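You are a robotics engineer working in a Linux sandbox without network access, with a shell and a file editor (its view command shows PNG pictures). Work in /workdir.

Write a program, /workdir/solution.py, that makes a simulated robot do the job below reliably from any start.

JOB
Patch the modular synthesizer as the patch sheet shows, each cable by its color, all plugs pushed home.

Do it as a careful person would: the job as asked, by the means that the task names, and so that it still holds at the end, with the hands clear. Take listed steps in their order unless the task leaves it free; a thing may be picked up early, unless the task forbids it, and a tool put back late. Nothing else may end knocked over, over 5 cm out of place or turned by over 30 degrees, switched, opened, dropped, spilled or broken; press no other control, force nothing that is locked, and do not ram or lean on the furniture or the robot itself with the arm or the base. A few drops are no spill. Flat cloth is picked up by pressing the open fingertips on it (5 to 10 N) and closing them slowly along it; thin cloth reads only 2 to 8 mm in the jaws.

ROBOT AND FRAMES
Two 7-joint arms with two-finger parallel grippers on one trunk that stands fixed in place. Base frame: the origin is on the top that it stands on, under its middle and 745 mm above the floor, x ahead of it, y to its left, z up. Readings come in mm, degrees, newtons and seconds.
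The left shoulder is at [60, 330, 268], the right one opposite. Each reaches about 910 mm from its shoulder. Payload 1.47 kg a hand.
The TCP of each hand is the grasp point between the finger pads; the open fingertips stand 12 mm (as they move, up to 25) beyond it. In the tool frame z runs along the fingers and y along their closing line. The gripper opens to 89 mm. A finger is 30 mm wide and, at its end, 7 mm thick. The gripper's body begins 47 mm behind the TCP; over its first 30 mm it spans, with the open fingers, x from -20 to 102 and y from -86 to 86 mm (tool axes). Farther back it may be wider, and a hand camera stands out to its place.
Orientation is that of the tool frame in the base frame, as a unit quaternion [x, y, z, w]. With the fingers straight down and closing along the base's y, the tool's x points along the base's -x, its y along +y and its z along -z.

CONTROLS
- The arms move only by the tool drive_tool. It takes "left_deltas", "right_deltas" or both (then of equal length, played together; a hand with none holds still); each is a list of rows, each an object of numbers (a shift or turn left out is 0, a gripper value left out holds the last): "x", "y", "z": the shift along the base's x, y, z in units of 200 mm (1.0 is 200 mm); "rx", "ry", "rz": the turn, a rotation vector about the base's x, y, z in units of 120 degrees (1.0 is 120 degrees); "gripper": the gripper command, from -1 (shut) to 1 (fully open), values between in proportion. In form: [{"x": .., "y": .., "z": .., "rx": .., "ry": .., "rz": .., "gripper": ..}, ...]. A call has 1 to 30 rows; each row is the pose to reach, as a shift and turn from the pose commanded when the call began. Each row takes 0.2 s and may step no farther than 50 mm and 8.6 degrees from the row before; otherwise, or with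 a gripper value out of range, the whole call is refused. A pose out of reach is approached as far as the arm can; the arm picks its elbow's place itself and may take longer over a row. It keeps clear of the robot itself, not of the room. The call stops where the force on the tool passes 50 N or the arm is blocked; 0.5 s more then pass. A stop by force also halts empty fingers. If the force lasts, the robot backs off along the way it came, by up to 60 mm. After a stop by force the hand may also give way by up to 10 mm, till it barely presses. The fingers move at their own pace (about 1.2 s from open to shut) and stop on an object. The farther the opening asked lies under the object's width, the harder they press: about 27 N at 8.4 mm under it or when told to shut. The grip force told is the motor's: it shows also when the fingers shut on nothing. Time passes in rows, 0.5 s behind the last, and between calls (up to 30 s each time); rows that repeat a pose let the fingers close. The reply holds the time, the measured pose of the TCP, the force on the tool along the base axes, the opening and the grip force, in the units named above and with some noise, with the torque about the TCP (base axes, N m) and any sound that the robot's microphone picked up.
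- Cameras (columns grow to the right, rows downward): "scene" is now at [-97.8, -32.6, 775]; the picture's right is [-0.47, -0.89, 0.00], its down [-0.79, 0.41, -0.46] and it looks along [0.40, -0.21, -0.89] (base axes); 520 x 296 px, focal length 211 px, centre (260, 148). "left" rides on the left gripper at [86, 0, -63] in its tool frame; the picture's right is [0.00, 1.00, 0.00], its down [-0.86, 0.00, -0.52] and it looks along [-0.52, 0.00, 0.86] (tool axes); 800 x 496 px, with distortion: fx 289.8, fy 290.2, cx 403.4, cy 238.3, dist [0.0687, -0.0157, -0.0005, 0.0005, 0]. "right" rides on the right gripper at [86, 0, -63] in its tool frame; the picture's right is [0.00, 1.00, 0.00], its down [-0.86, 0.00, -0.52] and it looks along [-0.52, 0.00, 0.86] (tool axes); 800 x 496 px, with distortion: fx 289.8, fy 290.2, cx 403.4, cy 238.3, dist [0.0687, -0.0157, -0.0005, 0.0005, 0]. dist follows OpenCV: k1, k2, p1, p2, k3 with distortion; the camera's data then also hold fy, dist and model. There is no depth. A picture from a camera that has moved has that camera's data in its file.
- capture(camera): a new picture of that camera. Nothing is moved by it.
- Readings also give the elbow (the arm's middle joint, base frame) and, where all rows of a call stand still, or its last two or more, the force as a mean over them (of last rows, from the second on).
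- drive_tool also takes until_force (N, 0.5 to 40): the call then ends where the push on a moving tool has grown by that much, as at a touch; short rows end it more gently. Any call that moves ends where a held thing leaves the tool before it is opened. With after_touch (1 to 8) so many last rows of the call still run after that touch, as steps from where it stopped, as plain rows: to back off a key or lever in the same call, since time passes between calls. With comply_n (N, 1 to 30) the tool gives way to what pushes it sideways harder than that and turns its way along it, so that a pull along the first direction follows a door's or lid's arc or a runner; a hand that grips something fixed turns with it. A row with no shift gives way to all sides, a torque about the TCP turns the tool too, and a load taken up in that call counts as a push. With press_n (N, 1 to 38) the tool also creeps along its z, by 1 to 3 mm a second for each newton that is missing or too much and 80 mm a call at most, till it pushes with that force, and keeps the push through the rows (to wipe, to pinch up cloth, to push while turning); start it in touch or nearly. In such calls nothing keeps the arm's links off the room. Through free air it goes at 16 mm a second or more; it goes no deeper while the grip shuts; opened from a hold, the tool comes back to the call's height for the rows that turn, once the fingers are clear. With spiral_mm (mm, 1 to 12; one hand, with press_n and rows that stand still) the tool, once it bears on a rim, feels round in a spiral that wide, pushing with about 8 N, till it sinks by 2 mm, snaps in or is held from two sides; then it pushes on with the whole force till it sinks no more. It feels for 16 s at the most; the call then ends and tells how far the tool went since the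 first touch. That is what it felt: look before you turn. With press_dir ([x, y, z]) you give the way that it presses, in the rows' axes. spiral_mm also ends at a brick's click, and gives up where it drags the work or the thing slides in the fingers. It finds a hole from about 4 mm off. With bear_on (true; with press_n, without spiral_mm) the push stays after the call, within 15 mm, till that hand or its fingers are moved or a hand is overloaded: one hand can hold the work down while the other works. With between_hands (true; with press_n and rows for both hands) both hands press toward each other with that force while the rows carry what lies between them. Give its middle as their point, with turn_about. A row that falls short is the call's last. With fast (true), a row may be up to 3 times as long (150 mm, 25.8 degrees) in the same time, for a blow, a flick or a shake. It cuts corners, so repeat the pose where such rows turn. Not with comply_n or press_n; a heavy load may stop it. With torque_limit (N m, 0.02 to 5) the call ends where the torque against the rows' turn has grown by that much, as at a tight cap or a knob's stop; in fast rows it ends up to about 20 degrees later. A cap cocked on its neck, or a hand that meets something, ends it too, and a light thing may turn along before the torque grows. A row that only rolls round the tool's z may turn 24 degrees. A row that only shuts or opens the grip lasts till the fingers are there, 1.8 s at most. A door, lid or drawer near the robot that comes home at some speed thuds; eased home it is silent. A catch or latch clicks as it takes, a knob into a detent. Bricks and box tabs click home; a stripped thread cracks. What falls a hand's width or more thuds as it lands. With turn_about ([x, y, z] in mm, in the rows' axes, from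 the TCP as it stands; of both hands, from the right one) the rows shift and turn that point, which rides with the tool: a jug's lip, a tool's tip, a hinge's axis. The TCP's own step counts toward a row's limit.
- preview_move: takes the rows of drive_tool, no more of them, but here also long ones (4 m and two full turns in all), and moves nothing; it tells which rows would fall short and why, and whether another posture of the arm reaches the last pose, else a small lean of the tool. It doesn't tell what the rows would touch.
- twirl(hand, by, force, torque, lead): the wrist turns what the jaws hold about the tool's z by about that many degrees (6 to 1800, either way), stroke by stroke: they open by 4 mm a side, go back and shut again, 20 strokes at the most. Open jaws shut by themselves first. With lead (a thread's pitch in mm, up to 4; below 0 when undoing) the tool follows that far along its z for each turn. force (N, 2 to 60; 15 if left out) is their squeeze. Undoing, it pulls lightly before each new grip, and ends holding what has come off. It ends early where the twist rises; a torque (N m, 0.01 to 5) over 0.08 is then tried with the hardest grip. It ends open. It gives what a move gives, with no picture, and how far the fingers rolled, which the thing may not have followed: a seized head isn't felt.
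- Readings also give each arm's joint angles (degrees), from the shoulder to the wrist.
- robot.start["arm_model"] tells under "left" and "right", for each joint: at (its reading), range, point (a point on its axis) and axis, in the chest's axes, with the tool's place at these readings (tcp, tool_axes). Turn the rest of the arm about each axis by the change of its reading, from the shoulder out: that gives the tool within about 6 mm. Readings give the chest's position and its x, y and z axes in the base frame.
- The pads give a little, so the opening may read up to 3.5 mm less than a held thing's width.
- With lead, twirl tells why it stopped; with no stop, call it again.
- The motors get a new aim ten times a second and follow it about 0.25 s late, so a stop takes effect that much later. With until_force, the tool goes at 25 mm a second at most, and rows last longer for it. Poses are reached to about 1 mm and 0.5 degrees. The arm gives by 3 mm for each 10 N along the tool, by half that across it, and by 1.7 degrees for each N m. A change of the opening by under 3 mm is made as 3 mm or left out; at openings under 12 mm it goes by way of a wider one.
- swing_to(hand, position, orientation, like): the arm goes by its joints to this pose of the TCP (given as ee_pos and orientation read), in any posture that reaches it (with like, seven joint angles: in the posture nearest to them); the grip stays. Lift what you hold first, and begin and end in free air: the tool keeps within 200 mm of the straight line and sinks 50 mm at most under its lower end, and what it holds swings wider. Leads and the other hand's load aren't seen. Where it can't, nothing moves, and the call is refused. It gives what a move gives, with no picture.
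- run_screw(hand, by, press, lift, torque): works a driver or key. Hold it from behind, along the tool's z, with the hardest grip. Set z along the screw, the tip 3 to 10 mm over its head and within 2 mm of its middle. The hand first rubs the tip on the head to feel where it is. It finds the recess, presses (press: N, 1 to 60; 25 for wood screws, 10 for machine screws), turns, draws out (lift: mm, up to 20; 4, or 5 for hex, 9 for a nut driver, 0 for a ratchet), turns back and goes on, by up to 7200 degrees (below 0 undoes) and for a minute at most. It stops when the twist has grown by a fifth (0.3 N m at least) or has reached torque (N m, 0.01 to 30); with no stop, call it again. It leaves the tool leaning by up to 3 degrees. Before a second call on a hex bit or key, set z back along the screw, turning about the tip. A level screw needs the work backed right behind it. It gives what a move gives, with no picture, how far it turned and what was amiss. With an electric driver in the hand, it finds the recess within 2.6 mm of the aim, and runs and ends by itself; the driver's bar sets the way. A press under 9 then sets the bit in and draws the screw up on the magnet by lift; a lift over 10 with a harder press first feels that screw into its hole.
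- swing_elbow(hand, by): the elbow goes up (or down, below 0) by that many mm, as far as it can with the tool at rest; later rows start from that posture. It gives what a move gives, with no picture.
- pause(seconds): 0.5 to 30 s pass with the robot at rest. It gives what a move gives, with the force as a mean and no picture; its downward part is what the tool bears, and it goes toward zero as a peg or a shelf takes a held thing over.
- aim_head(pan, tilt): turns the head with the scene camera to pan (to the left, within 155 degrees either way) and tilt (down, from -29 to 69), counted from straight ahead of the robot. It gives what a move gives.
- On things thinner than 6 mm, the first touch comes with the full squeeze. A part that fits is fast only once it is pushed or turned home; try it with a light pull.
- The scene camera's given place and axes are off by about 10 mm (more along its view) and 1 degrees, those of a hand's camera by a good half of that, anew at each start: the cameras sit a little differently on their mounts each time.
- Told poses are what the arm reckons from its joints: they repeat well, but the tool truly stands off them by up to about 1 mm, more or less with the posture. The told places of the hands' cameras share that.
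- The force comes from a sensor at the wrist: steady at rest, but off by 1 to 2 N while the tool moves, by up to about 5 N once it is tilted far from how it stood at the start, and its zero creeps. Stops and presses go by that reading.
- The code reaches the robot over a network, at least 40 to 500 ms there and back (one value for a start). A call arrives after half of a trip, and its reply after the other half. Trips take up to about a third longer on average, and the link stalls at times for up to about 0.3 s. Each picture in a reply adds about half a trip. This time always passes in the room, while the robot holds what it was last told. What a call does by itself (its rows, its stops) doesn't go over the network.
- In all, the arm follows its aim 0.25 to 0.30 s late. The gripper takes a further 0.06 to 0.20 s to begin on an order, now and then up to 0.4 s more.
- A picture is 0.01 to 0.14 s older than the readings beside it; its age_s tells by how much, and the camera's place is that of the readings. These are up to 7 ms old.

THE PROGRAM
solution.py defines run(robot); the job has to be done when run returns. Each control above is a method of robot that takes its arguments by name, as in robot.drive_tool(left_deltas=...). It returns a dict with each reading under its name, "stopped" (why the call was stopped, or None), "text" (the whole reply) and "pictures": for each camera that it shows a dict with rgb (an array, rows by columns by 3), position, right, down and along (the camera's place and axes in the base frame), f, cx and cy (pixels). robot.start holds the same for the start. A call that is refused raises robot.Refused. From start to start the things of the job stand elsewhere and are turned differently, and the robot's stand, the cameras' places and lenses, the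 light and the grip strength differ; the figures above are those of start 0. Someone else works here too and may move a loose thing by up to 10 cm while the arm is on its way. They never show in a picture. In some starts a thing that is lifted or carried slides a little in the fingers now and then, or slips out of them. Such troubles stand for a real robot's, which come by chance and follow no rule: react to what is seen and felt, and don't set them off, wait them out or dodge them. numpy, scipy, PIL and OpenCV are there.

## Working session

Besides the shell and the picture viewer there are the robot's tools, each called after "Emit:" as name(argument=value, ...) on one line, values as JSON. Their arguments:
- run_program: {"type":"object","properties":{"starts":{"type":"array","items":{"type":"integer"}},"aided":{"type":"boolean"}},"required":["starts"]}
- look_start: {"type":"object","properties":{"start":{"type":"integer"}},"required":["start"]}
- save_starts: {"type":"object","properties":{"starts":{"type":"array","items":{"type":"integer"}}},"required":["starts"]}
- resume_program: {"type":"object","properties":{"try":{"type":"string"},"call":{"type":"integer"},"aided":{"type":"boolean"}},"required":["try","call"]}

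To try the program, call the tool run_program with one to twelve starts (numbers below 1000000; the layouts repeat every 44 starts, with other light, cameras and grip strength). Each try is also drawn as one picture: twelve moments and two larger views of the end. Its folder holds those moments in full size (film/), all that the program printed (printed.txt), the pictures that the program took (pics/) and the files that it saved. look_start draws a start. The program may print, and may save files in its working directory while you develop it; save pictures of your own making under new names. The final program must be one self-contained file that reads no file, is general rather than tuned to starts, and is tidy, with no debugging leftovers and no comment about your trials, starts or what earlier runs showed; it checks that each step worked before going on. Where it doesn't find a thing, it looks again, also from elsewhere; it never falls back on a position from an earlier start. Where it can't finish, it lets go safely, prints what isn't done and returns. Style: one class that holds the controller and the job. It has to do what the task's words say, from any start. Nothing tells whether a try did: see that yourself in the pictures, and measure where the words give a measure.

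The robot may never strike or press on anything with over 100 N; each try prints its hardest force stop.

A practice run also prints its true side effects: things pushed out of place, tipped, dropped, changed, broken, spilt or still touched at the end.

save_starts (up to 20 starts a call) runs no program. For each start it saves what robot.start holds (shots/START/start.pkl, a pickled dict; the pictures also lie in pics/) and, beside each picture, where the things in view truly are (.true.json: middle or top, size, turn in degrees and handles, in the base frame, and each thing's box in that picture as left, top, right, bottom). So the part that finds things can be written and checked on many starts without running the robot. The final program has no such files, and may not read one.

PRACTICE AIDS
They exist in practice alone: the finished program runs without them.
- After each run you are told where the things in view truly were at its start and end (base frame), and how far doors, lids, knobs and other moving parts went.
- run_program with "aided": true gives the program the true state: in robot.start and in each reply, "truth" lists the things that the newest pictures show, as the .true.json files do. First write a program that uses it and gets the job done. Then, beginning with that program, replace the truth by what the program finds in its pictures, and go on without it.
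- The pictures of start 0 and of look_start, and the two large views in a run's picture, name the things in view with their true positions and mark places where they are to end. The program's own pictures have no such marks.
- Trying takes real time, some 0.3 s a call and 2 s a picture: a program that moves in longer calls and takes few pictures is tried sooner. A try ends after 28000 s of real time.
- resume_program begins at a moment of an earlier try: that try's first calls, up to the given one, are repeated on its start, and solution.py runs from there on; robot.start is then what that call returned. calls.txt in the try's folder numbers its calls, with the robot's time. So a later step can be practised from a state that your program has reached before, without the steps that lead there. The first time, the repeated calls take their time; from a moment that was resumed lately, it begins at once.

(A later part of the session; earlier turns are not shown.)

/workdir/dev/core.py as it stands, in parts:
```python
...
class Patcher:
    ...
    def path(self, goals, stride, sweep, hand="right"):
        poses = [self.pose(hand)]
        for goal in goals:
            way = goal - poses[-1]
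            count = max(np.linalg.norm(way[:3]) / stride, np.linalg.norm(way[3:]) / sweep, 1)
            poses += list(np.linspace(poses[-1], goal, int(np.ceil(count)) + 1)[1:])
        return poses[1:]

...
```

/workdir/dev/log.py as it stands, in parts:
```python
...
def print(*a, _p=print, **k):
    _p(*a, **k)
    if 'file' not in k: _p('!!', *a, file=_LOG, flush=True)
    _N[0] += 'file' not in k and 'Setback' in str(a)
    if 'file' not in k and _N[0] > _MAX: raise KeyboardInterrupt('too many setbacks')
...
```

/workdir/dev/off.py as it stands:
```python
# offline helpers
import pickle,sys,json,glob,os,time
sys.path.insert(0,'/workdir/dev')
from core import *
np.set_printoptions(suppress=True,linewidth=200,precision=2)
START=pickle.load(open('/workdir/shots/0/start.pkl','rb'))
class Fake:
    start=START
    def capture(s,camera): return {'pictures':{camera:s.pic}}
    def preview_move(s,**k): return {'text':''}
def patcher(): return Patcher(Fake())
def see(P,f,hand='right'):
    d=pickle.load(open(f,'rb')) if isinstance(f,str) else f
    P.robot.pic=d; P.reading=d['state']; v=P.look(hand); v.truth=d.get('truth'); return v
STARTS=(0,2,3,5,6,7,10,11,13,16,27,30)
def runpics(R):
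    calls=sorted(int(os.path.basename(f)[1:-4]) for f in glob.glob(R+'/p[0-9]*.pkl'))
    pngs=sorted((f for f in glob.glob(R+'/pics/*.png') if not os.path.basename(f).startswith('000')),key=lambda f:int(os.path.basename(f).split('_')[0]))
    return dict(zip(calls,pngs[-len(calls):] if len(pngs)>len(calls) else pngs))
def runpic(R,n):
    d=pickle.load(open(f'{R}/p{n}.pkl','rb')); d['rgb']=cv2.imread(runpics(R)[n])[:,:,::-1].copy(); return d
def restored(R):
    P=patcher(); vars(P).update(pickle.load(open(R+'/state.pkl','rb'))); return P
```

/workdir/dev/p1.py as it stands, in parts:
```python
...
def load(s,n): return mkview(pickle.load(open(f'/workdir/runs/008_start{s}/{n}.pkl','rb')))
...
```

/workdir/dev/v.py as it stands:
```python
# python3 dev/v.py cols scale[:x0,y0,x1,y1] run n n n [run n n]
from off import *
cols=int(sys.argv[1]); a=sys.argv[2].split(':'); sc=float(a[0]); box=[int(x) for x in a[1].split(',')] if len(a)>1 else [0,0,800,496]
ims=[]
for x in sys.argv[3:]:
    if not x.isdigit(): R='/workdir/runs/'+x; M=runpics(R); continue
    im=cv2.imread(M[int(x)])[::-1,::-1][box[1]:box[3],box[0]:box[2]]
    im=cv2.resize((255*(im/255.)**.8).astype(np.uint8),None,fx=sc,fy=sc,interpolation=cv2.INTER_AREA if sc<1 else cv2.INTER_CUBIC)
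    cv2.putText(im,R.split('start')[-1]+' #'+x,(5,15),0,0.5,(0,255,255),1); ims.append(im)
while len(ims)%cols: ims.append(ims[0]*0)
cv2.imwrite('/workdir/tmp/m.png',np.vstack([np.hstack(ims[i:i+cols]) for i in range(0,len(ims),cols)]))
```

Emit:
run_program(starts=[46,53,58,63], aided=true)

```text
start 46: the program ran to its end; ended at 1297 s after 763 calls; force stops 0; side effects: ms yellow cable is still touched; picture: runs/025_start46/film.png
truly, at the start (base frame, mm): red synth cable middle [303.0, 18.0, 11.0]; yellow synth cable middle [284.0, -574.0, 11.0]; yellow synth plug middle [175.0, -553.0, 14.0], turned -92.0 degrees; yellow synth plug middle [174.0, -587.0, 14.0], turned -92.0 degrees; green synth cable middle [305.0, 86.0, 11.0]; blue synth cable middle [282.0, -642.0, 11.0]; blue synth plug middle [173.0, -621.0, 14.0], turned -92.0 degrees; blue synth plug middle [172.0, -655.0, 14.0], turned -92.0 degrees; pink synth cable middle [301.0, -50.0, 11.0]; patch sheet middle [571.0, -158.0, 133.0], turned -92.0 degrees; synth kit board middle [273.0, -278.0, 5.0], turned -92.0 degrees; modular synthesizer middle [247.0, -310.0, 38.0], turned -92.0 degrees
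truly, at the end (base frame, mm): red synth cable middle [267.0, -323.0, 81.0]; red synth plug middle [240.0, -294.0, 65.0], turned 101.0 degrees; red synth plug middle [239.0, -326.0, 65.0], turned 103.0 degrees; yellow synth cable middle [190.0, -394.0, 83.0]; yellow synth plug middle [238.0, -358.0, 65.0], turned -74.0 degrees; yellow synth plug middle [235.0, -454.0, 65.0], turned 112.0 degrees; green synth cable middle [223.0, -437.0, 73.0]; green synth plug middle [236.0, -422.0, 65.0], turned -64.0 degrees; green synth plug middle [191.0, -468.0, 65.0], turned 54.0 degrees; blue synth cable middle [206.0, -274.0, 81.0]; blue synth plug middle [195.0, -341.0, 65.0], turned -97.0 degrees; blue synth plug middle [243.0, -198.0, 65.0], turned 88.0 degrees; pink synth cable middle [224.0, -258.0, 98.0]; pink synth plug middle [245.0, -134.0, 65.0], turned 86.0 degrees; pink synth plug middle [237.0, -390.0, 65.0], turned -127.0 degrees; patch sheet middle [571.0, -158.0, 133.0], turned -92.0 degrees
truly, parts that move: piano eighth octave c key slides from 0 (shut) to 10 (open) mm: -0 at the start, -0 to -0 on the way, -0 at the end; piano seventh octave b key slides from 0 (shut) to 10 (open) mm: -0 at the start, -0 to -0 on the way, -0 at the end; piano seventh octave a key slides from 0 (shut) to 10 (open) mm: -0 at the start, -0 to -0 on the way, -0 at the end; piano seventh octave g key slides from 0 (shut) to 10 (open) mm: -0 at the start, -0 to -0 on the way, -0 at the end; piano seventh octave a sharp key slides from 0 (shut) to 10 (open) mm: -0 at the start, -0 to -0 on the way, -0 at the end; piano seventh octave g sharp key slides from 0 (shut) to 10 (open) mm: -0 at the start, -0 to -0 on the way, -0 at the end; piano seventh octave f sharp key slides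 from 0 (shut) to 10 (open) mm: -0 at the start, -0 to -0 on the way, -0 at the end; piano seventh octave f key slides from 0 (shut) to 10 (open) mm: -0 at the start, -0 to -0 on the way, -0 at the end
Setback: the yellow plug may have turned in the fingers.
All cables are patched and pushed home.

start 53: the program ran to its end; ended at 1394 s after 684 calls; force stops 0; side effects: none; picture: runs/025_start53/film.png
truly, at the start (base frame, mm): red synth cable middle [315.0, 19.0, 11.0]; red synth plug middle [207.0, 41.0, 14.0], turned -93.0 degrees; red synth plug middle [205.0, 7.0, 14.0], turned -93.0 degrees; yellow synth cable middle [287.0, -573.0, 11.0]; yellow synth plug middle [178.0, -550.0, 14.0], turned -93.0 degrees; yellow synth plug middle [177.0, -584.0, 14.0], turned -93.0 degrees; green synth cable middle [318.0, 87.0, 11.0]; green synth plug middle [210.0, 109.0, 14.0], turned -93.0 degrees; green synth plug middle [208.0, 75.0, 14.0], turned -93.0 degrees; blue synth cable middle [283.0, -641.0, 11.0]; blue synth plug middle [175.0, -618.0, 14.0], turned -93.0 degrees; blue synth plug middle [173.0, -652.0, 14.0], turned -93.0 degrees; pink synth cable middle [311.0, -49.0, 11.0]; pink synth plug middle [203.0, -27.0, 14.0], turned -93.0 degrees; pink synth plug middle [202.0, -61.0, 14.0], turned -93.0 degrees; patch sheet middle [574.0, -222.0, 133.0], turned -90.0 degrees
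truly, at the end (base frame, mm): red synth cable middle [268.0, -292.0, 100.0]; red synth plug middle [245.0, -293.0, 65.0], turned 98.0 degrees; red synth plug middle [244.0, -325.0, 65.0], turned 87.0 degrees; yellow synth cable middle [243.0, -402.0, 79.0]; yellow synth plug middle [243.0, -357.0, 65.0], turned -82.0 degrees; yellow synth plug middle [238.0, -452.0, 65.0], turned 100.0 degrees; green synth cable middle [173.0, -434.0, 81.0]; green synth plug middle [194.0, -466.0, 65.0], turned 71.0 degrees; green synth plug middle [240.0, -420.0, 65.0], turned 164.0 degrees; blue synth cable middle [238.0, -275.0, 83.0]; blue synth plug middle [250.0, -197.0, 65.0], turned 76.0 degrees; blue synth plug middle [199.0, -339.0, 65.0], turned 92.0 degrees; pink synth cable middle [248.0, -246.0, 95.0]; pink synth plug middle [253.0, -133.0, 65.0], turned 66.0 degrees; pink synth plug middle [241.0, -388.0, 65.0], turned -107.0 degrees; synth kit board middle [280.0, -277.0, 5.0], turned -93.0 degrees
truly, parts that move: piano eighth octave c key slides from 0 (shut) to 10 (open) mm: -0 at the start, -0 to -0 on the way, -0 at the end; piano seventh octave b key slides from 0 (shut) to 10 (open) mm: -0 at the start, -0 to -0 on the way, -0 at the end; piano seventh octave a key slides from 0 (shut) to 10 (open) mm: -0 at the start, -0 to -0 on the way, -0 at the end; piano seventh octave g key slides from 0 (shut) to 10 (open) mm: -0 at the start, -0 to -0 on the way, -0 at the end
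solution.py:859: RuntimeWarning: overflow encountered in multiply
  room = cv2.distanceTransform(free.astype(np.uint8), cv2.DIST_L2, 5) * step
Setback: the right hand didn't get there (out of reach).
Setback: the plug in CLOCK GATE isn't home.
All cables are patched and pushed home.

start 58: the program ran to its end; ended at 1306 s after 613 calls; force stops 0; side effects: none; picture: runs/025_start58/film.png
truly, at the start (base frame, mm): red synth cable middle [317.0, 35.0, 11.0]; red synth plug middle [208.0, 53.0, 14.0], turned -91.0 degrees; red synth plug middle [207.0, 19.0, 14.0], turned -91.0 degrees; yellow synth cable middle [311.0, -557.0, 11.0]; yellow synth plug middle [202.0, -539.0, 14.0], turned -91.0 degrees; yellow synth plug middle [201.0, -573.0, 14.0], turned -91.0 degrees; green synth cable middle [317.0, 103.0, 11.0]; green synth plug middle [208.0, 121.0, 14.0], turned -91.0 degrees; green synth plug middle [208.0, 87.0, 14.0], turned -91.0 degrees; blue synth cable middle [310.0, -625.0, 11.0]; blue synth plug middle [201.0, -607.0, 14.0], turned -91.0 degrees; blue synth plug middle [201.0, -641.0, 14.0], turned -91.0 degrees; pink synth cable middle [316.0, -33.0, 11.0]; pink synth plug middle [207.0, -15.0, 14.0], turned -91.0 degrees; pink synth plug middle [207.0, -49.0, 14.0], turned -91.0 degrees; patch sheet middle [561.0, -209.0, 133.0], turned -92.0 degrees
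truly, at the end (base frame, mm): red synth cable middle [290.0, -297.0, 77.0]; red synth plug middle [260.0, -279.0, 65.0], turned 91.0 degrees; red synth plug middle [260.0, -311.0, 65.0], turned 100.0 degrees; yellow synth cable middle [274.0, -394.0, 72.0]; yellow synth plug middle [259.0, -343.0, 65.0], turned -66.0 degrees; yellow synth plug middle [258.0, -439.0, 65.0], turned 88.0 degrees; green synth cable middle [189.0, -437.0, 70.0]; green synth plug middle [259.0, -407.0, 65.0], turned -82.0 degrees; green synth plug middle [214.0, -454.0, 65.0], turned 102.0 degrees; blue synth cable middle [215.0, -251.0, 86.0]; blue synth plug middle [216.0, -326.0, 65.0], turned -83.0 degrees; blue synth plug middle [261.0, -183.0, 65.0], turned 80.0 degrees; pink synth cable middle [249.0, -235.0, 97.0]; pink synth plug middle [262.0, -119.0, 65.0], turned 77.0 degrees; pink synth plug middle [259.0, -375.0, 65.0], turned -105.0 degrees; synth kit board middle [293.0, -262.0, 5.0], turned -91.0 degrees
truly, parts that move: piano eighth octave c key slides from 0 (shut) to 10 (open) mm: -0 at the start, -0 to -0 on the way, -0 at the end; piano seventh octave b key slides from 0 (shut) to 10 (open) mm: -0 at the start, -0 to -0 on the way, -0 at the end; piano seventh octave a key slides from 0 (shut) to 10 (open) mm: -0 at the start, -0 to -0 on the way, -0 at the end; piano seventh octave g key slides from 0 (shut) to 10 (open) mm: -0 at the start, -0 to -0 on the way, -0 at the end
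All cables are patched and pushed home.

start 63: the program ran to its end; ended at 1185 s after 669 calls; force stops 0; side effects: none; picture: runs/025_start63/film.png
truly, at the start (base frame, mm): red synth cable middle [289.0, 7.0, 11.0]; yellow synth cable middle [313.0, -585.0, 11.0]; yellow synth plug middle [203.0, -572.0, 14.0], turned -88.0 degrees; yellow synth plug middle [204.0, -606.0, 14.0], turned -88.0 degrees; green synth cable middle [286.0, 75.0, 11.0]; blue synth cable middle [315.0, -653.0, 11.0]; blue synth plug middle [206.0, -640.0, 14.0], turned -88.0 degrees; blue synth plug middle [207.0, -674.0, 14.0], turned -88.0 degrees; pink synth cable middle [291.0, -61.0, 11.0]; patch sheet middle [580.0, -291.0, 133.0], turned -92.0 degrees; synth kit board middle [281.0, -291.0, 5.0], turned -88.0 degrees; modular synthesizer middle [257.0, -325.0, 38.0], turned -88.0 degrees; yellow band t-shirt middle [312.0, 258.0, 35.0], its own corners (two of the hem, then the upper outer ends) [[354.0, 284.0, 1.0], [314.0, 247.0, 1.0], [199.0, 285.0, 1.0], [282.0, 294.0, 1.0]], the middle of its top edge [280.0, 279.0, 59.0], 16% lying open
truly, at the end (base frame, mm): red synth cable middle [274.0, -318.0, 78.0]; red synth plug middle [248.0, -309.0, 65.0], turned 98.0 degrees; red synth plug middle [249.0, -341.0, 65.0], turned 113.0 degrees; yellow synth cable middle [258.0, -406.0, 76.0]; yellow synth plug middle [251.0, -373.0, 65.0], turned -62.0 degrees; green synth cable middle [180.0, -454.0, 104.0]; green synth plug middle [253.0, -437.0, 65.0], turned 137.0 degrees; blue synth cable middle [203.0, -288.0, 82.0]; blue synth plug middle [206.0, -359.0, 65.0], turned -80.0 degrees; blue synth plug middle [244.0, -213.0, 65.0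], turned 100.0 degrees; pink synth cable middle [231.0, -273.0, 92.0]; pink synth plug middle [242.0, -149.0, 65.0], turned 87.0 degrees; pink synth plug middle [252.0, -405.0, 65.0], turned -119.0 degrees; synth kit board middle [281.0, -291.0, 5.0], turned -88.0 degrees; modular synthesizer middle [257.0, -325.0, 38.0], turned -88.0 degrees; yellow band t-shirt middle [312.0, 258.0, 35.0], its own corners (two of the hem, then the upper outer ends) [[354.0, 284.0, 1.0], [314.0, 247.0, 1.0], [199.0, 285.0, 1.0], [282.0, 294.0, 1.0]], the middle of its top edge [280.0, 279.0, 59.0], 16% lying open
truly, parts that move: piano eighth octave c key slides from 0 (shut) to 10 (open) mm: -0 at the start, -0 to -0 on the way, -0 at the end; piano seventh octave b key slides from 0 (shut) to 10 (open) mm: -0 at the start, -0 to -0 on the way, -0 at the end; piano seventh octave a key slides from 0 (shut) to 10 (open) mm: -0 at the start, -0 to -0 on the way, -0 at the end; piano seventh octave g key slides from 0 (shut) to 10 (open) mm: -0 at the start, -0 to -0 on the way, -0 at the end; piano seventh octave f key slides from 0 (shut) to 10 (open) mm: -0 at the start, -0 to -0 on the way, -0 at the end; piano seventh octave f sharp key slides from 0 (shut) to 10 (open) mm: -0 at the start, -0 to -0 on the way, -0 at the end; piano seventh octave e key slides from 0 (shut) to 10 (open) mm: -0 at the start, -0 to -0 on the way, -0 at the end; piano seventh octave d key slides from 0 (shut) to 10 (open) mm: -0 at the start, -0 to -0 on the way, -0 at the end
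All cables are patched and pushed home.
```

View /workdir/runs/025_start46/film.png

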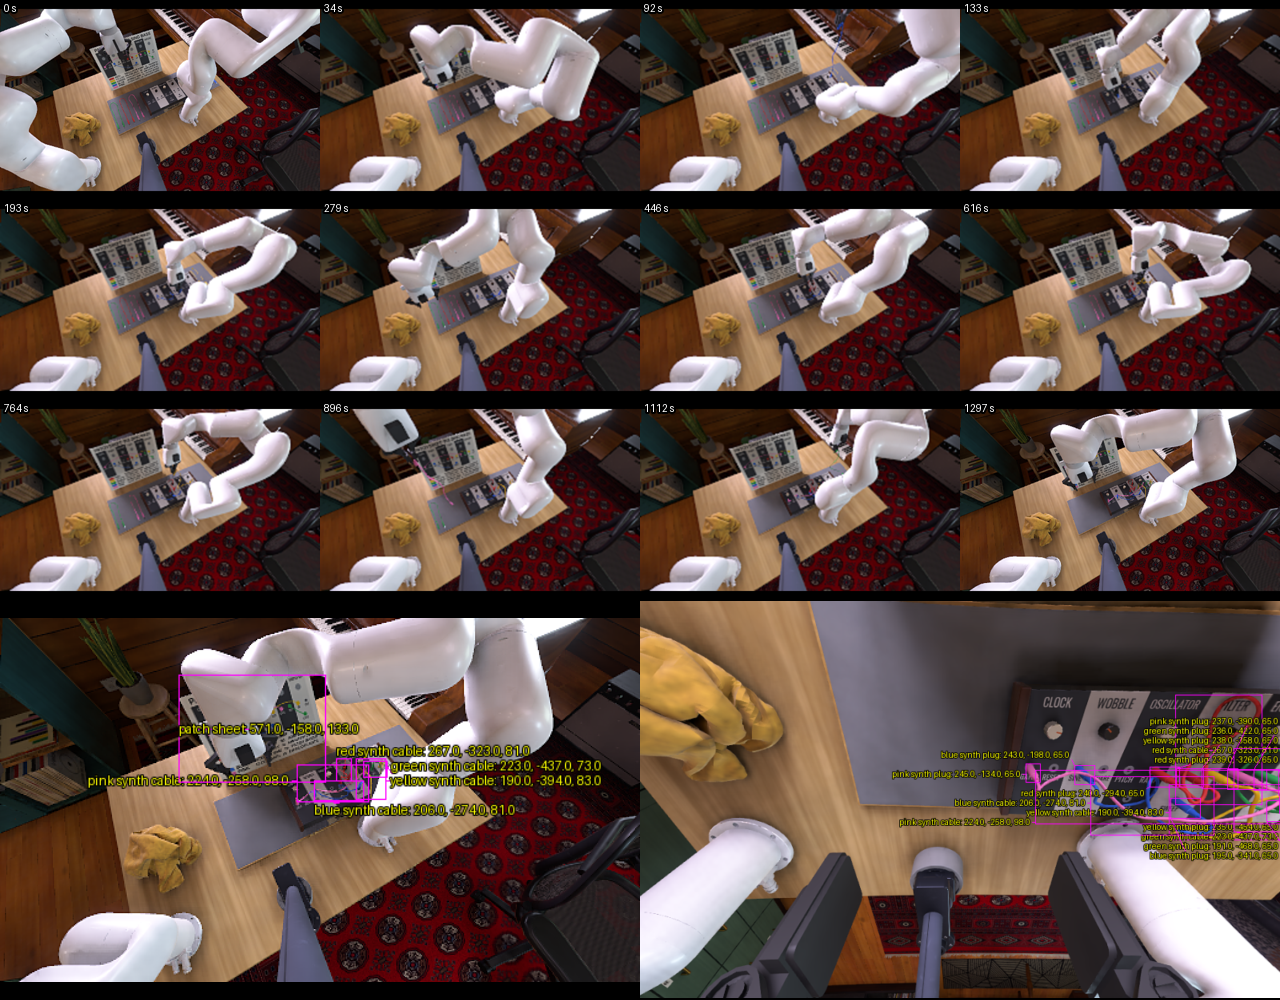

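```bash
cd /workdir && python3 dev/sum.py 025; tail -40 runs/025_start46/log.txt | cut -c1-220; grep -n "Setback" runs/025_start*/log.txt
```

```text
025_start46 t1297 B30 j2 L1,1 R L1,1 B30 j13 L3,3 miss#110 L5,5,-0,-0 R30 j5 L1,1 R30 j6 L-1,-0 Y30 j10 L-2,-1 Y30 j7 L3,4 miss#364 L17,17,-0,-0 miss#380 [#389 the yellow plug may have turned in the fingers.] Y30 j7 L1,1 R L0,1 P30 j0 L-0,-0 P40 j8 L-2,-1 G30 j14 L3,3 miss#654 L21,21,2,2 G30-s j9 L3,2 R L2,3
     snaps [9, 7, 20, 19, 7, 23, 24, 17, 15, 12] spirals [4, 18, 4, 4, 15, 4, 15, 17, 4, 4, 2, 17, 5, 6]
025_start53 t1392 B30 j13 L0,-0 B30 j2 L1,0 R30 j5 L11,10,-1,-1 R30s j6 L1,0 [#251 the right hand didn't get there (out of reach).] Y30 j10 L-0,-1 Y30 j7 L0,-0 R L1,0 P30 j0 L99,99 P30 j8 L2,3 [#530 the plug in CLOCK GATE isn't home.] G30 j14 L3,3 G40-s j9 L3,2
     snaps [15, 7, 14, 15, 17, 10, 20, 19, 14, 12] spirals [4, 10, 7, 10, 4]
025_start58 t1305 B30 j2 L6,4 B30 j13 L-2,-3 R30 j5 L3,2 R30 j6 L-25,-25,25,25 Y30 j10 L-1,-1 Y30 j7 L1,-0 P30 j0 L-1,-1 P30 j8 L1,1 G30 j14 L1,0 G40 j9 L5,4
     snaps [9, 13, 12, 12, 10, 14, 17, 18, 21, 18] spirals [4, 13, 18, 7, 13]
025_start63 t1184 B30 j2 L-0,0 B30 j13 L-0,-0 R30 j5 L1,1 R30 j6 L4,4 miss#218 L24,24,1,-2 Y30 j10 L0,1 miss#312 L10,11,-2,-2 Y40 j7 L4,4 miss#362 L11,10,-1,-1 P30 j0 L-1,-0 P30 j8 L1,2 G30 j14 L4,4 G30-s j9 L1,2
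     snaps [13, 15, 19, 8, 12, 11, 17, 20, 21, 22] spirals [4, 5, 7, 17, 9, 17, 17, 7, 4, 9, 6]
   #735 t1264 r1 [ 249.6 -421.8  105.9] [-1.9 28.2 -0.3] F [ 0.7 -1.   8.6] o 5.9 q [34, -26, -52, 154, -25, 74, 5]   
   #736 t1266 r1 [ 249.5 -421.9  106. ] [-1.8 28.1 -0.2] F [ 0.2  0.5 -0.2] o 18.8 q [34, -26, -52, 154, -25, 74, 5]   
   #737 t1267 r4 [ 260.1 -420.8  155.4] [-1.8 27.9 -0.2] F [ 0.2  0.6 -0.4] o 18.8 q [32, -30, -46, 148, -23, 84, 6]   
   #738 t1268 r1 [ 261.9 -423.3  149.1] [-1.7 35.3  0.1] F [ 0.3  0.7 -0.3] o 18.8 q [36, -19, -51, 144, -18, 86, 1]   
   #739 PIC 147 right
  fit {colour=green front=[ 237.1 -421.6   55.2] axis=[0.0, -0.002, -1.0] views=1 quality=0.9315122}
< is_seated True
  truth [([236.0, -422.0, 65.0], -64.0, 1), ([190.0, -468.0, 71.0], 53.0, 1)]
> advance (green)
> push_home (14)
   #740 t1270 r1 [ 261.8 -423.2  150. ] [-1.7 35.2  0.1] F [ 0.   0.6 -0.4] o 24.1 q [36, -20, -51, 144, -18, 86, 1]   
   #741 t1272 r7 [ 220.1 -487.4  157.9] [-31.7  28.    0.3] F [ 0.3  0.4 -0.2] o 24.1 q [19, -34, -55, 146, -24, 86, 16]   
   #742 t1274 r5 [ 220.7 -486.2  112.7] [-31.7  28.   -0.1] F [-0.1 -0.2  0.4] o 23.8 q [22, -28, -61, 150, -24, 76, 14] {'until_force': 6}  
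   #743 t1275 r4 [ 202.5 -474.8  112.9] [-31.9  27.9  -0.1] F [ 0.3  0.4 -0.3] o 24.1 q [18, -33, -58, 154, -27, 78, 17] {'until_force': 6}  
   #744 t1277 r1 [ 202.6 -474.8  112.8] [-31.7  27.8  -0.2] F [ 0.2  0.4 -0.2] o 5.9 q [18, -33, -58, 154, -27, 78, 16]   
   #745 t1278 r1 [ 202.7 -474.9  112.7] [-31.9  28.   -0.2] F [0.2 0.7 5.4] o 5.9 q [18, -33, -58, 153, -27, 78, 16]   
   #746 t1278 r1 [ 202.8 -474.9  112.3] [-31.8  28.1  -0.2] F [-0.1  0.9  8.6] o 5.9 q [18, -33, -59, 153, -27, 78, 16]   
   #747 t1279 r1 [ 202.8 -475.2  110.8] [-31.8  28.2  -0.2] F [-0.4  1.2 11.4] o 5.9 q [18, -33, -59, 153, -27, 78, 16]   
   #748 t1280 r1 [ 202.8 -475.2  109.2] [-31.9  28.   -0.2] F [ 0.3  0.6 12.2] o 5.9 q [18, -32, -59, 154, -27, 78, 16]   
   #749 t1281 r1 [ 203.1 -475.   107.5] [-31.9  28.2  -0.5] F [-0.8 -0.6 12.6] o 5.9 q [18, -32, -59, 154, -27, 77, 16]   snap
   #750 t1282 r1 [ 202.8 -475.2  106.7] [-31.7  28.   -0.1] F [ 0.4  0.3 15.9] o 5.9 q [18, -32, -59, 154, -27, 77, 16]   
   #751 t1282 r1 [ 202.9 -475.6  106.6] [-31.8  28.2  -0.2] F [-1.3  0.8 23.5] o 5.9 q [19, -32, -60, 154, -27, 77, 16]   
   #752 t1283 r1 [ 202.8 -475.4  106.7] [-31.9  27.9  -0.4] F [-0.2  0.3  5.8] o 5.9 q [18, -32, -59, 154, -27, 77, 16]   
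   #753 t1285 r1 [ 202.7 -475.5  106.8] [-31.7  28.   -0.1] F [ 0.2  0.4 -0.1] o 18.8 q [18, -32, -59, 154, -27, 77, 16]   
   #754 t1286 r4 [ 211.6 -480.6  157.7] [-31.7  27.8  -0.2] F [ 0.1  0.5 -0.3] o 18.8 q [16, -36, -53, 148, -24, 87, 16]   
   #755 t1288 r5 [ 217.7 -469.5  148.9] [-2.1 35.2 -0.1] F [ 0.1  0.5 -0.5] o 18.8 q [29, -29, -53, 148, -28, 89, 0]   
   #756 PIC 148 right
  fit {colour=green front=[ 191.7 -468.    53.6] axis=[-0.001, 0.004, -1.0] views=1 quality=0.7814477}
< is_seated True
  truth [([236.0, -422.0, 65.0], -64.0, 0), ([191.0, -468.0, 65.0], 54.0, 1)]
   #757 t1290 r7 [ 279.1 -562.   270. ] [0.  0.  0.2] F [ 0.6  0.1 -0.3] o 18.8 q [21, -54, -48, 136, -37, 88, -10]   
   #758 t1292 r1 [ 279.1 -561.9  269.9] [0.  0.  0.1] F [ 0.4  0.2 -0.2] o 88.8 q [21, -54, -48, 136, -37, 88, -10]   
   #759 PIC 149 right
   #760 t1294 r9 [ 280.1 -311.2  269.7] [0. 0. 0.] F [ 0.6 -0.1 -0.2] o 88.8 q [28, -56, -15, 151, -13, 84, 20]   
   #761 PIC 150 right
   #762 t1297 r9 [288.4 -41.3 270.3] [0.  0.  0.1] F [ 0.6 -0.1 -0.1] o 88.8 q [40, -22, 10, 131, 4, 70, 48]   
   #763 PIC 151 right
< overview 
  seen {'pink': 161, 'blue': 50, 'red': -7, 'yellow': -124, 'green': -148}
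!! All cables are patched and pushed home.
runs/025_start46/log.txt:520:!! Setback: the yellow plug may have turned in the fingers.
runs/025_start53/log.txt:331:!! Setback: the right hand didn't get there (out of reach).
runs/025_start53/log.txt:704:!! Setback: the plug in CLOCK GATE isn't home.
```

```bash
cd /workdir && python3 dev/v.py 2 1.6:200,200,600,496 025_start46 759 761 763 756; ls runs/025_start46/film | tail -5; python3 - <<'E'
import pickle
d=pickle.load(open('runs/025_start46/p761.pkl','rb'))
for t in d['truth']: print(t)
E
```

```text
07_616s.png
08_764s.png
09_896s.png
10_1112s.png
11_1297s.png
{'name': 'red synth cable', 'centre': [267.0, -323.0, 81.0], 'corners': [[322.0, -357.0, 62.0], [327.0, -336.0, 56.0], [235.0, -295.0, 108.0], [226.0, -318.0, 104.0]], 'top_z': 110.0}
{'name': 'red synth plug', 'centre': [240.0, -294.0, 65.0], 'size': [10.0, 10.0, 50.0], 'yaw': 101.0, 'tilt': 0, 'foot_top_z': [40.0, 90.0]}
{'name': 'red synth plug', 'centre': [239.0, -326.0, 65.0], 'size': [10.0, 10.0, 50.0], 'yaw': 103.0, 'tilt': 0, 'foot_top_z': [40.0, 90.0]}
{'name': 'yellow synth cable', 'centre': [190.0, -394.0, 83.0], 'corners': [[229.0, -459.0, 104.0], [244.0, -356.0, 104.0], [138.0, -355.0, 63.0], [141.0, -392.0, 49.0]], 'top_z': 114.0}
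{'name': 'yellow synth plug', 'centre': [238.0, -358.0, 65.0], 'size': [10.0, 10.0, 50.0], 'yaw': -74.0, 'tilt': 0, 'foot_top_z': [40.0, 90.0]}
{'name': 'yellow synth plug', 'centre': [235.0, -454.0, 65.0], 'size': [10.0, 10.0, 50.0], 'yaw': 112.0, 'tilt': 0, 'foot_top_z': [40.0, 90.0]}
{'name': 'green synth cable', 'centre': [223.0, -437.0, 73.0], 'corners': [[234.0, -472.0, 57.0], [265.0, -416.0, 56.0], [225.0, -398.0, 58.0], [182.0, -460.0, 98.0]], 'top_z': 111.0}
{'name': 'green synth plug', 'centre': [236.0, -422.0, 65.0], 'size': [10.0, 10.0, 50.0], 'yaw': -64.0, 'tilt': 0, 'foot_top_z': [40.0, 90.0]}
{'name': 'green synth plug', 'centre': [191.0, -468.0, 65.0], 'size': [10.0, 10.0, 50.0], 'yaw': 54.0, 'tilt': 0, 'foot_top_z': [40.0, 90.0]}
{'name': 'blue synth cable', 'centre': [206.0, -274.0, 81.0], 'corners': [[195.0, -342.0, 105.0], [243.0, -198.0, 88.0], [223.0, -203.0, 100.0], [183.0, -334.0, 108.0]], 'top_z': 110.0}
{'name': 'blue synth plug', 'centre': [195.0, -341.0, 65.0], 'size': [10.0, 10.0, 50.0], 'yaw': -97.0, 'tilt': 0, 'foot_top_z': [40.0, 90.0]}
{'name': 'blue synth plug', 'centre': [243.0, -198.0, 65.0], 'size': [10.0, 10.0, 50.0], 'yaw': 88.0, 'tilt': 0, 'foot_top_z': [40.0, 90.0]}
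{'name': 'pink synth cable', 'centre': [224.0, -258.0, 98.0], 'corners': [[238.0, -391.0, 105.0], [245.0, -134.0, 88.0], [234.0, -133.0, 101.0], [231.0, -386.0, 113.0]], 'top_z': 116.0}
{'name': 'pink synth plug', 'centre': [245.0, -134.0, 65.0], 'size': [10.0, 10.0, 50.0], 'yaw': 86.0, 'tilt': 0, 'foot_top_z': [40.0, 90.0]}
{'name': 'pink synth plug', 'centre': [237.0, -390.0, 65.0], 'size': [10.0, 10.0, 50.0], 'yaw': -127.0, 'tilt': 0, 'foot_top_z': [40.0, 90.0]}
{'name': 'modular synthesizer', 'centre': [248.0, -310.0, 38.0], 'size': [408.0, 174.0, 58.0], 'yaw': -92.0, 'tilt': 0, 'foot_top_z': [9.0, 67.0]}
```

View /workdir/tmp/m.png

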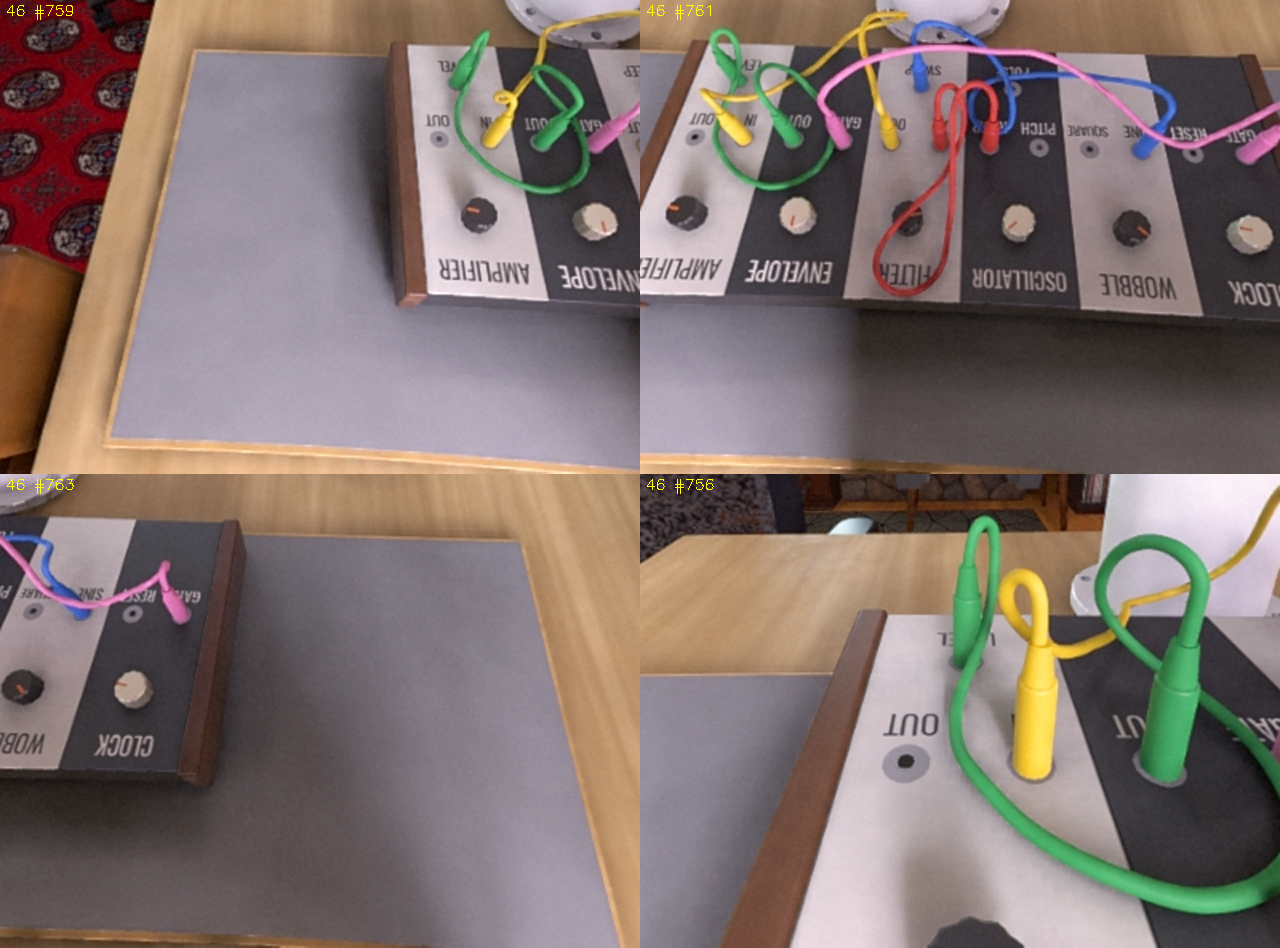

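```bash
cd /workdir && cat > dev/t30.py <<'E'
import pickle,glob,re,numpy as np,os
for run in sorted(glob.glob('runs/0[12]*_start*')):
    ps=sorted(glob.glob(run+'/p*.pkl'),key=lambda p:int(re.search(r'p(\d+)\.pkl',p).group(1)))
    if not ps or not os.path.exists(run+'/state.pkl'): continue
    if 'All cables' not in open(run+'/printed.txt').read(): continue
    st=pickle.load(open(run+'/state.pkl','rb'))
    cab={}
    for p in ps[-3:]:
        d=pickle.load(open(p,'rb'))
        for t in d['truth'] or []:
            if 'cable' in t['name'] and 'corners' in t: cab[t['name'].split()[0]]=np.array(t['corners'])
    ch=d['state']['chest position']
    out=[]
    for c,k in sorted(cab.items()):
        dist=np.hypot(k[:,0]-60,k[:,1]+330); i=dist.argmin()
        loc=(k-st['panel'].origin)@st['panel'].axes
        out.append(f"{c[0]} d{dist[i]:4.0f} z{k[i,2]:4.0f} x{loc[:,0].min():5.0f}")
    print(run[5:],np.round(st['panel'].origin[:2]),' | '.join(out))
E
python3 dev/t30.py; python3 - <<'E'
import pickle,glob
for p in sorted(glob.glob('/workdir/shots/*/start.pkl'))[:30]:
    s=pickle.load(open(p,'rb')); print(p.split('/')[-2],s['chest position'],s['arm_model']['right']['point'][0],s['arm_model']['right']['point'][1])
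E
```

```text
016_start2 [ 239. -312.] b d  98 z  35 x -106 | g d  92 z 128 x -126 | p d 180 z 113 x  -13 | r d 166 z 104 x  -13 | y d 141 z  88 x  -40
016_start5 [ 262. -274.] b d 131 z  35 x -104 | g d 190 z  97 x  -53 | p d 199 z 114 x  -10 | r d 196 z 105 x  -11 | y d 168 z  89 x  -40
017_start12 [ 246. -330.] b d  87 z  35 x -107 | g d 190 z  79 x  -69 | p d 197 z 113 x  -11 | r d 102 z  49 x  -86 | y d 159 z  86 x  -37
017_start14 [ 262. -296.] b d 148 z  93 x  -54 | g d 186 z  93 x  -57 | p d 202 z 112 x  -13 | r d 177 z  99 x  -34 | y d 159 z  93 x  -43
018_start1 [ 244. -299.] b d 126 z 109 x  -57 | g d 118 z  35 x -108 | p d 186 z 111 x   -8 | r d 172 z 104 x  -12 | y d 146 z  88 x  -38
018_start4 [ 238. -303.] b d 121 z 107 x  -58 | g d 181 z  93 x  -54 | p d 177 z 111 x  -10 | r d 168 z 105 x  -14 | y d 146 z  83 x  -36
018_start6 [ 253. -300.] b d 148 z  88 x  -44 | g d 183 z  94 x  -57 | p d 190 z 112 x  -13 | r d 166 z  77 x  -31 | y d 153 z  89 x  -41
020_start10 [ 249. -252.] b d 150 z 111 x  -48 | g d 145 z  96 x  -56 | p d 180 z 111 x   -7 | r d 183 z  80 x  -29 | y d 148 z  79 x  -41
020_start11 [ 257. -341.] b d  91 z  35 x -107 | g d 132 z  77 x -130 | p d 217 z 113 x   -9 | r d 180 z 107 x  -17 | y d 160 z 116 x  -40
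020_start13 [ 255. -330.] b d 138 z 109 x  -61 | g d 216 z  95 x  -55 | p d 202 z 110 x  -12 | r d 179 z 109 x  -15 | y d 204 z  88 x  -12
020_start15 [ 259. -297.] b d 140 z 108 x  -58 | g d 182 z  90 x  -56 | p d 188 z 113 x  -12 | r d 183 z 103 x  -17 | y d 157 z  87 x  -43
021_start17 [ 263. -304.] b d 144 z 109 x  -60 | g d 126 z  71 x  -84 | p d 204 z 110 x  -11 | r d 194 z  93 x  -15 | y d 181 z  83 x  -26
021_start18 [ 256. -287.] b d 148 z 111 x  -49 | g d 179 z  94 x  -56 | p d 186 z 111 x  -14 | r d 183 z 104 x  -16 | y d 155 z  86 x  -41
021_start19 [ 247. -326.] b d 128 z 106 x  -61 | g d 206 z  93 x  -54 | p d 188 z 110 x  -14 | r d 177 z 106 x  -11 | y d 162 z  83 x  -36
021_start20 [ 247. -304.] b d 128 z 108 x  -59 | g d 179 z  90 x  -55 | p d 188 z 110 x   -9 | r d 169 z  76 x  -25 | y d 163 z  81 x  -26
021_start21 [ 259. -354.] b d 159 z 109 x  -47 | g d 220 z  94 x  -53 | p d 212 z 112 x   -7 | r d 187 z 106 x  -13 | y d 175 z  81 x  -43
023_start16 [ 254. -335.] b d  84 z  61 x -111 | g d 214 z  93 x  -55 | p d 195 z 110 x  -16 | r d 178 z 104 x  -16 | y d 167 z  83 x  -39
023_start22 [ 258. -280.] b d 152 z 109 x  -48 | g d  93 z  75 x -132 | p d 192 z 102 x  -12 | r d 182 z 106 x  -22 | y d 158 z  88 x  -42
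023_start23 [ 245. -295.] b d 126 z 107 x  -60 | g d 178 z  96 x  -52 | p d 175 z 107 x  -15 | r d 179 z 108 x  -13 | y d 163 z  89 x  -24
023_start24 [ 259. -294.] b d 140 z  92 x  -58 | g d 183 z  92 x  -55 | p d 203 z  88 x  -26 | r d 188 z  97 x  -16 | y d 155 z  86 x  -45
023_start25 [ 244. -287.] b d 127 z 108 x  -58 | g d 154 z  64 x  -55 | p d 182 z 111 x   -9 | r d 171 z 104 x  -16 | y d 140 z  91 x  -45
023_start26 [ 258. -297.] b d 140 z 108 x  -59 | g d 189 z  94 x  -56 | p d 187 z 111 x  -15 | r d 186 z 104 x  -14 | y d 162 z  83 x  -39
024_start24 [ 259. -294.] b d 140 z  85 x  -58 | g d 175 z  84 x  -63 | p d 198 z 111 x   -6 | r d 192 z  58 x  -45 | y d 157 z  86 x  -42
024_start27 [ 256. -302.] b d 141 z 109 x  -57 | g d 194 z  91 x  -58 | p d 191 z 112 x  -14 | r d 183 z 104 x  -15 | y d 162 z  83 x  -40
024_start28 [ 258. -304.] b d 148 z 108 x  -50 | g d 189 z  94 x  -55 | p d 199 z 111 x   -9 | r d 175 z  99 x  -29 | y d 160 z  87 x  -43
024_start29 [ 239. -294.] b d 122 z 107 x  -58 | g d 169 z  58 x  -56 | p d 181 z 110 x   -8 | r d 164 z  98 x  -17 | y d 147 z  82 x  -36
024_start30 [ 251. -292.] b d 142 z 108 x  -50 | g d 172 z  91 x  -66 | p d 193 z 111 x  -13 | r d 175 z 109 x  -19 | y d 165 z  88 x  -29
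024_start31 [ 257. -263.] b d 152 z 111 x  -50 | g d 158 z  93 x  -56 | p d 178 z 111 x  -16 | r d 190 z 104 x  -15 | y d 146 z  82 x  -48
025_start46 [ 241. -310.] b d 123 z 108 x  -57 | g d 178 z  98 x  -54 | p d 180 z 113 x  -12 | r d 166 z 104 x  -14 | y d  82 z  63 x -101
025_start53 [ 244. -309.] b d 130 z 110 x  -53 | g d 105 z  44 x -122 | p d 190 z  88 x   -9 | r d 170 z 124 x  -18 | y d 144 z  85 x  -43
025_start58 [ 259. -294.] b d 142 z 108 x  -57 | g d 133 z  23 x -113 | p d 198 z 110 x   -7 | r d 190 z 108 x  -11 | y d 170 z  79 x  -30
025_start63 [ 250. -326.] b d 134 z 108 x  -59 | g d 116 z  99 x -137 | p d 193 z 111 x  -12 | r d 173 z 107 x  -18 | y d 162 z  84 x  -40
0 [-0.0, -0.0, 267.9] [60.0, -330.0, 0.0] [60.0, -330.0, 0.0]
1 [-0.1, -0.0, 268.0] [60.0, -330.0, 0.0] [60.0, -330.0, 0.0]
10 [-0.1, -0.1, 268.1] [60.0, -330.0, 0.0] [60.0, -330.0, 0.0]
11 [0.3, -0.0, 267.9] [60.0, -330.0, 0.0] [60.0, -330.0, 0.0]
12 [-0.0, 0.1, 268.0] [60.0, -330.0, 0.0] [60.0, -330.0, 0.0]
13 [-0.0, -0.0, 268.0] [60.0, -330.0, 0.0] [60.0, -330.0, 0.0]
14 [0.1, -0.0, 267.9] [60.0, -330.0, 0.0] [60.0, -330.0, 0.0]
15 [0.0, -0.0, 267.8] [60.0, -330.0, 0.0] [60.0, -330.0, 0.0]
16 [0.0, 0.0, 268.0] [60.0, -330.0, 0.0] [60.0, -330.0, 0.0]
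17 [-0.1, 0.1, 267.8] [60.0, -330.0, 0.0] [60.0, -330.0, 0.0]
18 [-0.0, 0.1, 268.0] [60.0, -330.0, 0.0] [60.0, -330.0, 0.0]
19 [0.1, 0.2, 268.1] [60.0, -330.0, 0.0] [60.0, -330.0, 0.0]
2 [0.2, -0.2, 268.0] [60.0, -330.0, 0.0] [60.0, -330.0, 0.0]
20 [-0.0, -0.1, 268.0] [60.0, -330.0, 0.0] [60.0, -330.0, 0.0]
21 [-0.4, 0.1, 267.9] [60.0, -330.0, 0.0] [60.0, -330.0, 0.0]
22 [0.2, 0.1, 267.9] [60.0, -330.0, 0.0] [60.0, -330.0, 0.0]
23 [-0.0, -0.1, 268.1] [60.0, -330.0, 0.0] [60.0, -330.0, 0.0]
24 [0.0, -0.0, 268.0] [60.0, -330.0, 0.0] [60.0, -330.0, 0.0]
25 [-0.1, 0.0, 267.9] [60.0, -330.0, 0.0] [60.0, -330.0, 0.0]
26 [0.0, -0.1, 268.0] [60.0, -330.0, 0.0] [60.0, -330.0, 0.0]
27 [0.0, -0.0, 268.0] [60.0, -330.0, 0.0] [60.0, -330.0, 0.0]
28 [0.2, -0.0, 268.2] [60.0, -330.0, 0.0] [60.0, -330.0, 0.0]
29 [-0.1, 0.1, 268.0] [60.0, -330.0, 0.0] [60.0, -330.0, 0.0]
3 [0.0, 0.1, 268.1] [60.0, -330.0, 0.0] [60.0, -330.0, 0.0]
30 [-0.2, -0.1, 268.1] [60.0, -330.0, 0.0] [60.0, -330.0, 0.0]
31 [-0.1, 0.1, 267.9] [60.0, -330.0, 0.0] [60.0, -330.0, 0.0]
4 [-0.1, 0.2, 268.0] [60.0, -330.0, 0.0] [60.0, -330.0, 0.0]
5 [-0.1, 0.0, 268.0] [60.0, -330.0, 0.0] [60.0, -330.0, 0.0]
6 [0.1, 0.0, 268.0] [60.0, -330.0, 0.0] [60.0, -330.0, 0.0]
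7 [-0.0, 0.1, 268.1] [60.0, -330.0, 0.0] [60.0, -330.0, 0.0]
```

```bash
cd /workdir && grep -n -v "^   #" runs/025_start46/log.txt | sed -n '/advance (yellow)/,/advance (pink)/p' | cut -c1-230 | head -90
```

```text
374:> advance (yellow)
382:< overview 
383:  seen {'pink': 257, 'blue': 14, 'red': -1, 'yellow': -256, 'green': 386}
384:< plan_station {tip=-39.0-324.0j way=1.0+0.0j floor=9.00 jack=10 cost=18.10}
391:< pick_out ({colour=yellow front=[ 166.1 -552.8   14. ] axis=[-1.0, 0.031, -0.0] views=3 quality=0.98324656}, {colour=yellow front=[ 164.9 -587.    14. ] axis=[-1.0, 0.029, -0.0] views=3 quality=0.9624192})
392:  truth [([175.0, -553.0, 14.0], -92.0, 90), ([174.0, -587.0, 14.0], -92.0, 90)]
393:> take ({colour=yellow front=[ 164.9 -587.    14. ] axis=[-1.0, 0.029, -0.0] views=3 quality=0.9624192}, (30, 30, 0, False, 3.00))
398:  fit {colour=yellow front=[ 164.8 -587.1   14. ] axis=[-1.0, 0.032, -0.0] views=1 quality=0.96977675}
399:  fit {colour=yellow front=[ 198.9 -588.    14. ] axis=[1.0, -0.023, 0.0] views=1 quality=0.80706584}
406:  held {colour=yellow front=[-4.4  0.  36.8] axis=[0.5, 0.0, 0.866]}
407:> lay_out ([ 166.1 -552.8   14. ], {tip=-39.0-324.0j way=1.0+0.0j floor=9.00 jack=10 cost=18.10})
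414:> plug_in (10)
423:< see_held {colour=yellow front=[ 236.2 -453.1   91. ] axis=[-0.003, 0.004, -1.0] quality=-0.05} raw lean -2,-1 y 0.8
424:  truth [([206.0, -610.0, 14.0], 115.0, 90), ([237.0, -453.0, 102.0], 88.0, 1)]
425:< aim [ 235.8 -453.4   54.9]
426:< cover (0, 0)
427:> set_pin (10, [ 258.  -453.8   86.    -1.8   30.     0. ], 0)
435:< set_pin True
439:> advance (yellow)
447:< pick_out ({colour=yellow front=[ 196.8 -613.6   14. ] axis=[-0.905, -0.426, -0.0] views=3 quality=0.93396217})
448:  truth [([205.0, -609.0, 14.0], 115.0, 90), ([235.0, -454.0, 74.0], 87.0, 2)]
449:> take ({colour=yellow front=[ 196.8 -613.6   14. ] axis=[-0.905, -0.426, -0.0] views=3 quality=0.93396217}, (30, 30, 0, False, 3.00))
454:  fit {colour=yellow front=[ 196.9 -613.7   14. ] axis=[-0.904, -0.427, -0.0] views=1 quality=0.9782378}
455:  fit {colour=yellow front=[ 227.9 -599.2   14. ] axis=[0.906, 0.423, 0.0] views=1 quality=0.8162332}
462:  held {colour=yellow front=[-4.1  0.  37.4] axis=[0.5, -0.0, 0.866]}
463:> carry (7, 10)
467:> plug_in (7)
476:< see_held {colour=yellow front=[ 238.6 -358.9   92.4] axis=[-0.001, -0.006, -1.0] quality=-0.07} raw lean 3,4 y -0.2
477:  truth [([239.0, -359.0, 103.0], -67.0, 3), ([233.0, -454.0, 74.0], 87.0, 3)]
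478:< aim [ 239.2 -358.1   54.9]
479:< cover (0, 0)
480:> set_pin (7, [ 261.5 -358.5   86.5   -1.8   30.     0. ], 0)
488:< set_pin False
498:< see_held {colour=yellow front=[ 245.  -357.9   96.9] axis=[0.289, -0.002, -0.957] quality=-0.09} raw lean 17,17,-0,-0 y -0.6
499:  truth [([244.0, -358.0, 107.0], -69.0, 36), ([233.0, -454.0, 74.0], 89.0, 3)]
500:< aim [ 239.4 -358.2   54.9]
501:< cover (2, 0)
502:> set_pin (7, [ 263.2 -358.7   76.6   -1.8   46.8    0. ], -3)
510:< set_pin False
520:!! Setback: the yellow plug may have turned in the fingers.
521:> release ()
524:> put_down ()
531:> advance (yellow)
540:< pick_out ({colour=yellow front=[ 189.9 -610.    14. ] axis=[-0.99, -0.14, -0.0] views=3 quality=0.9378267})
541:  truth [([199.0, -608.0, 14.0], 98.0, 90), ([233.0, -454.0, 75.0], 91.0, 4)]
542:> take ({colour=yellow front=[ 189.9 -610.    14. ] axis=[-0.99, -0.14, -0.0] views=3 quality=0.9378267}, (30, 30, 0, False, 3.00))
547:  fit {colour=yellow front=[ 189.9 -610.2   14. ] axis=[-0.989, -0.146, -0.0] views=1 quality=0.97527003}
548:  fit {colour=yellow front=[ 223.9 -605.1   14. ] axis=[0.989, 0.149, 0.0] views=1 quality=0.81903857}
555:  held {colour=yellow front=[-4.  0. 37.] axis=[0.495, 0.0, 0.869]}
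556:> carry (7, 10)
560:> plug_in (7)
569:< see_held {colour=yellow front=[ 238.9 -358.2   91.9] axis=[-0.005, 0.002, -1.0] quality=0.03} raw lean 1,1 y 0.9
570:  truth [([240.0, -358.0, 103.0], -65.0, 1), ([233.0, -454.0, 75.0], 92.0, 4)]
571:< aim [ 239.2 -358.6   54.9]
572:< cover (121, 31)
573:> rake (7, [ 239.2 -358.6   54.9], -1.76)
588:< see_held {colour=yellow front=[ 239.  -358.    93.4] axis=[-0.013, 0.007, -1.0] quality=-0.10} raw lean 0,1 y 0.5
589:  truth [([240.0, -358.0, 104.0], -65.0, 1), ([233.0, -454.0, 75.0], 93.0, 4)]
590:< aim [ 239.5 -358.4   54.9]
591:< cover (0, 0)
592:> set_pin (7, [ 261.3 -358.8   86.9   -1.8   29.6    0. ], 0)
600:< set_pin True
602:> push_home (7)
616:  fit {colour=yellow front=[ 239.  -358.3   54.8] axis=[-0.0, -0.0, -1.0] views=1 quality=0.9538607}
617:< is_seated True
618:  truth [([238.0, -358.0, 65.0], -66.0, 1), ([233.0, -454.0, 75.0], 95.0, 4)]
619:> advance (yellow)
620:> push_home (10)
644:  fit {colour=yellow front=[ 236.1 -454.    55.6] axis=[0.0, -0.004, -1.0] views=1 quality=0.85810643}
645:< is_seated True
646:  truth [([238.0, -358.0, 65.0], -66.0, 0), ([235.0, -454.0, 65.0], 96.0, 1)]
647:> advance (pink)
```

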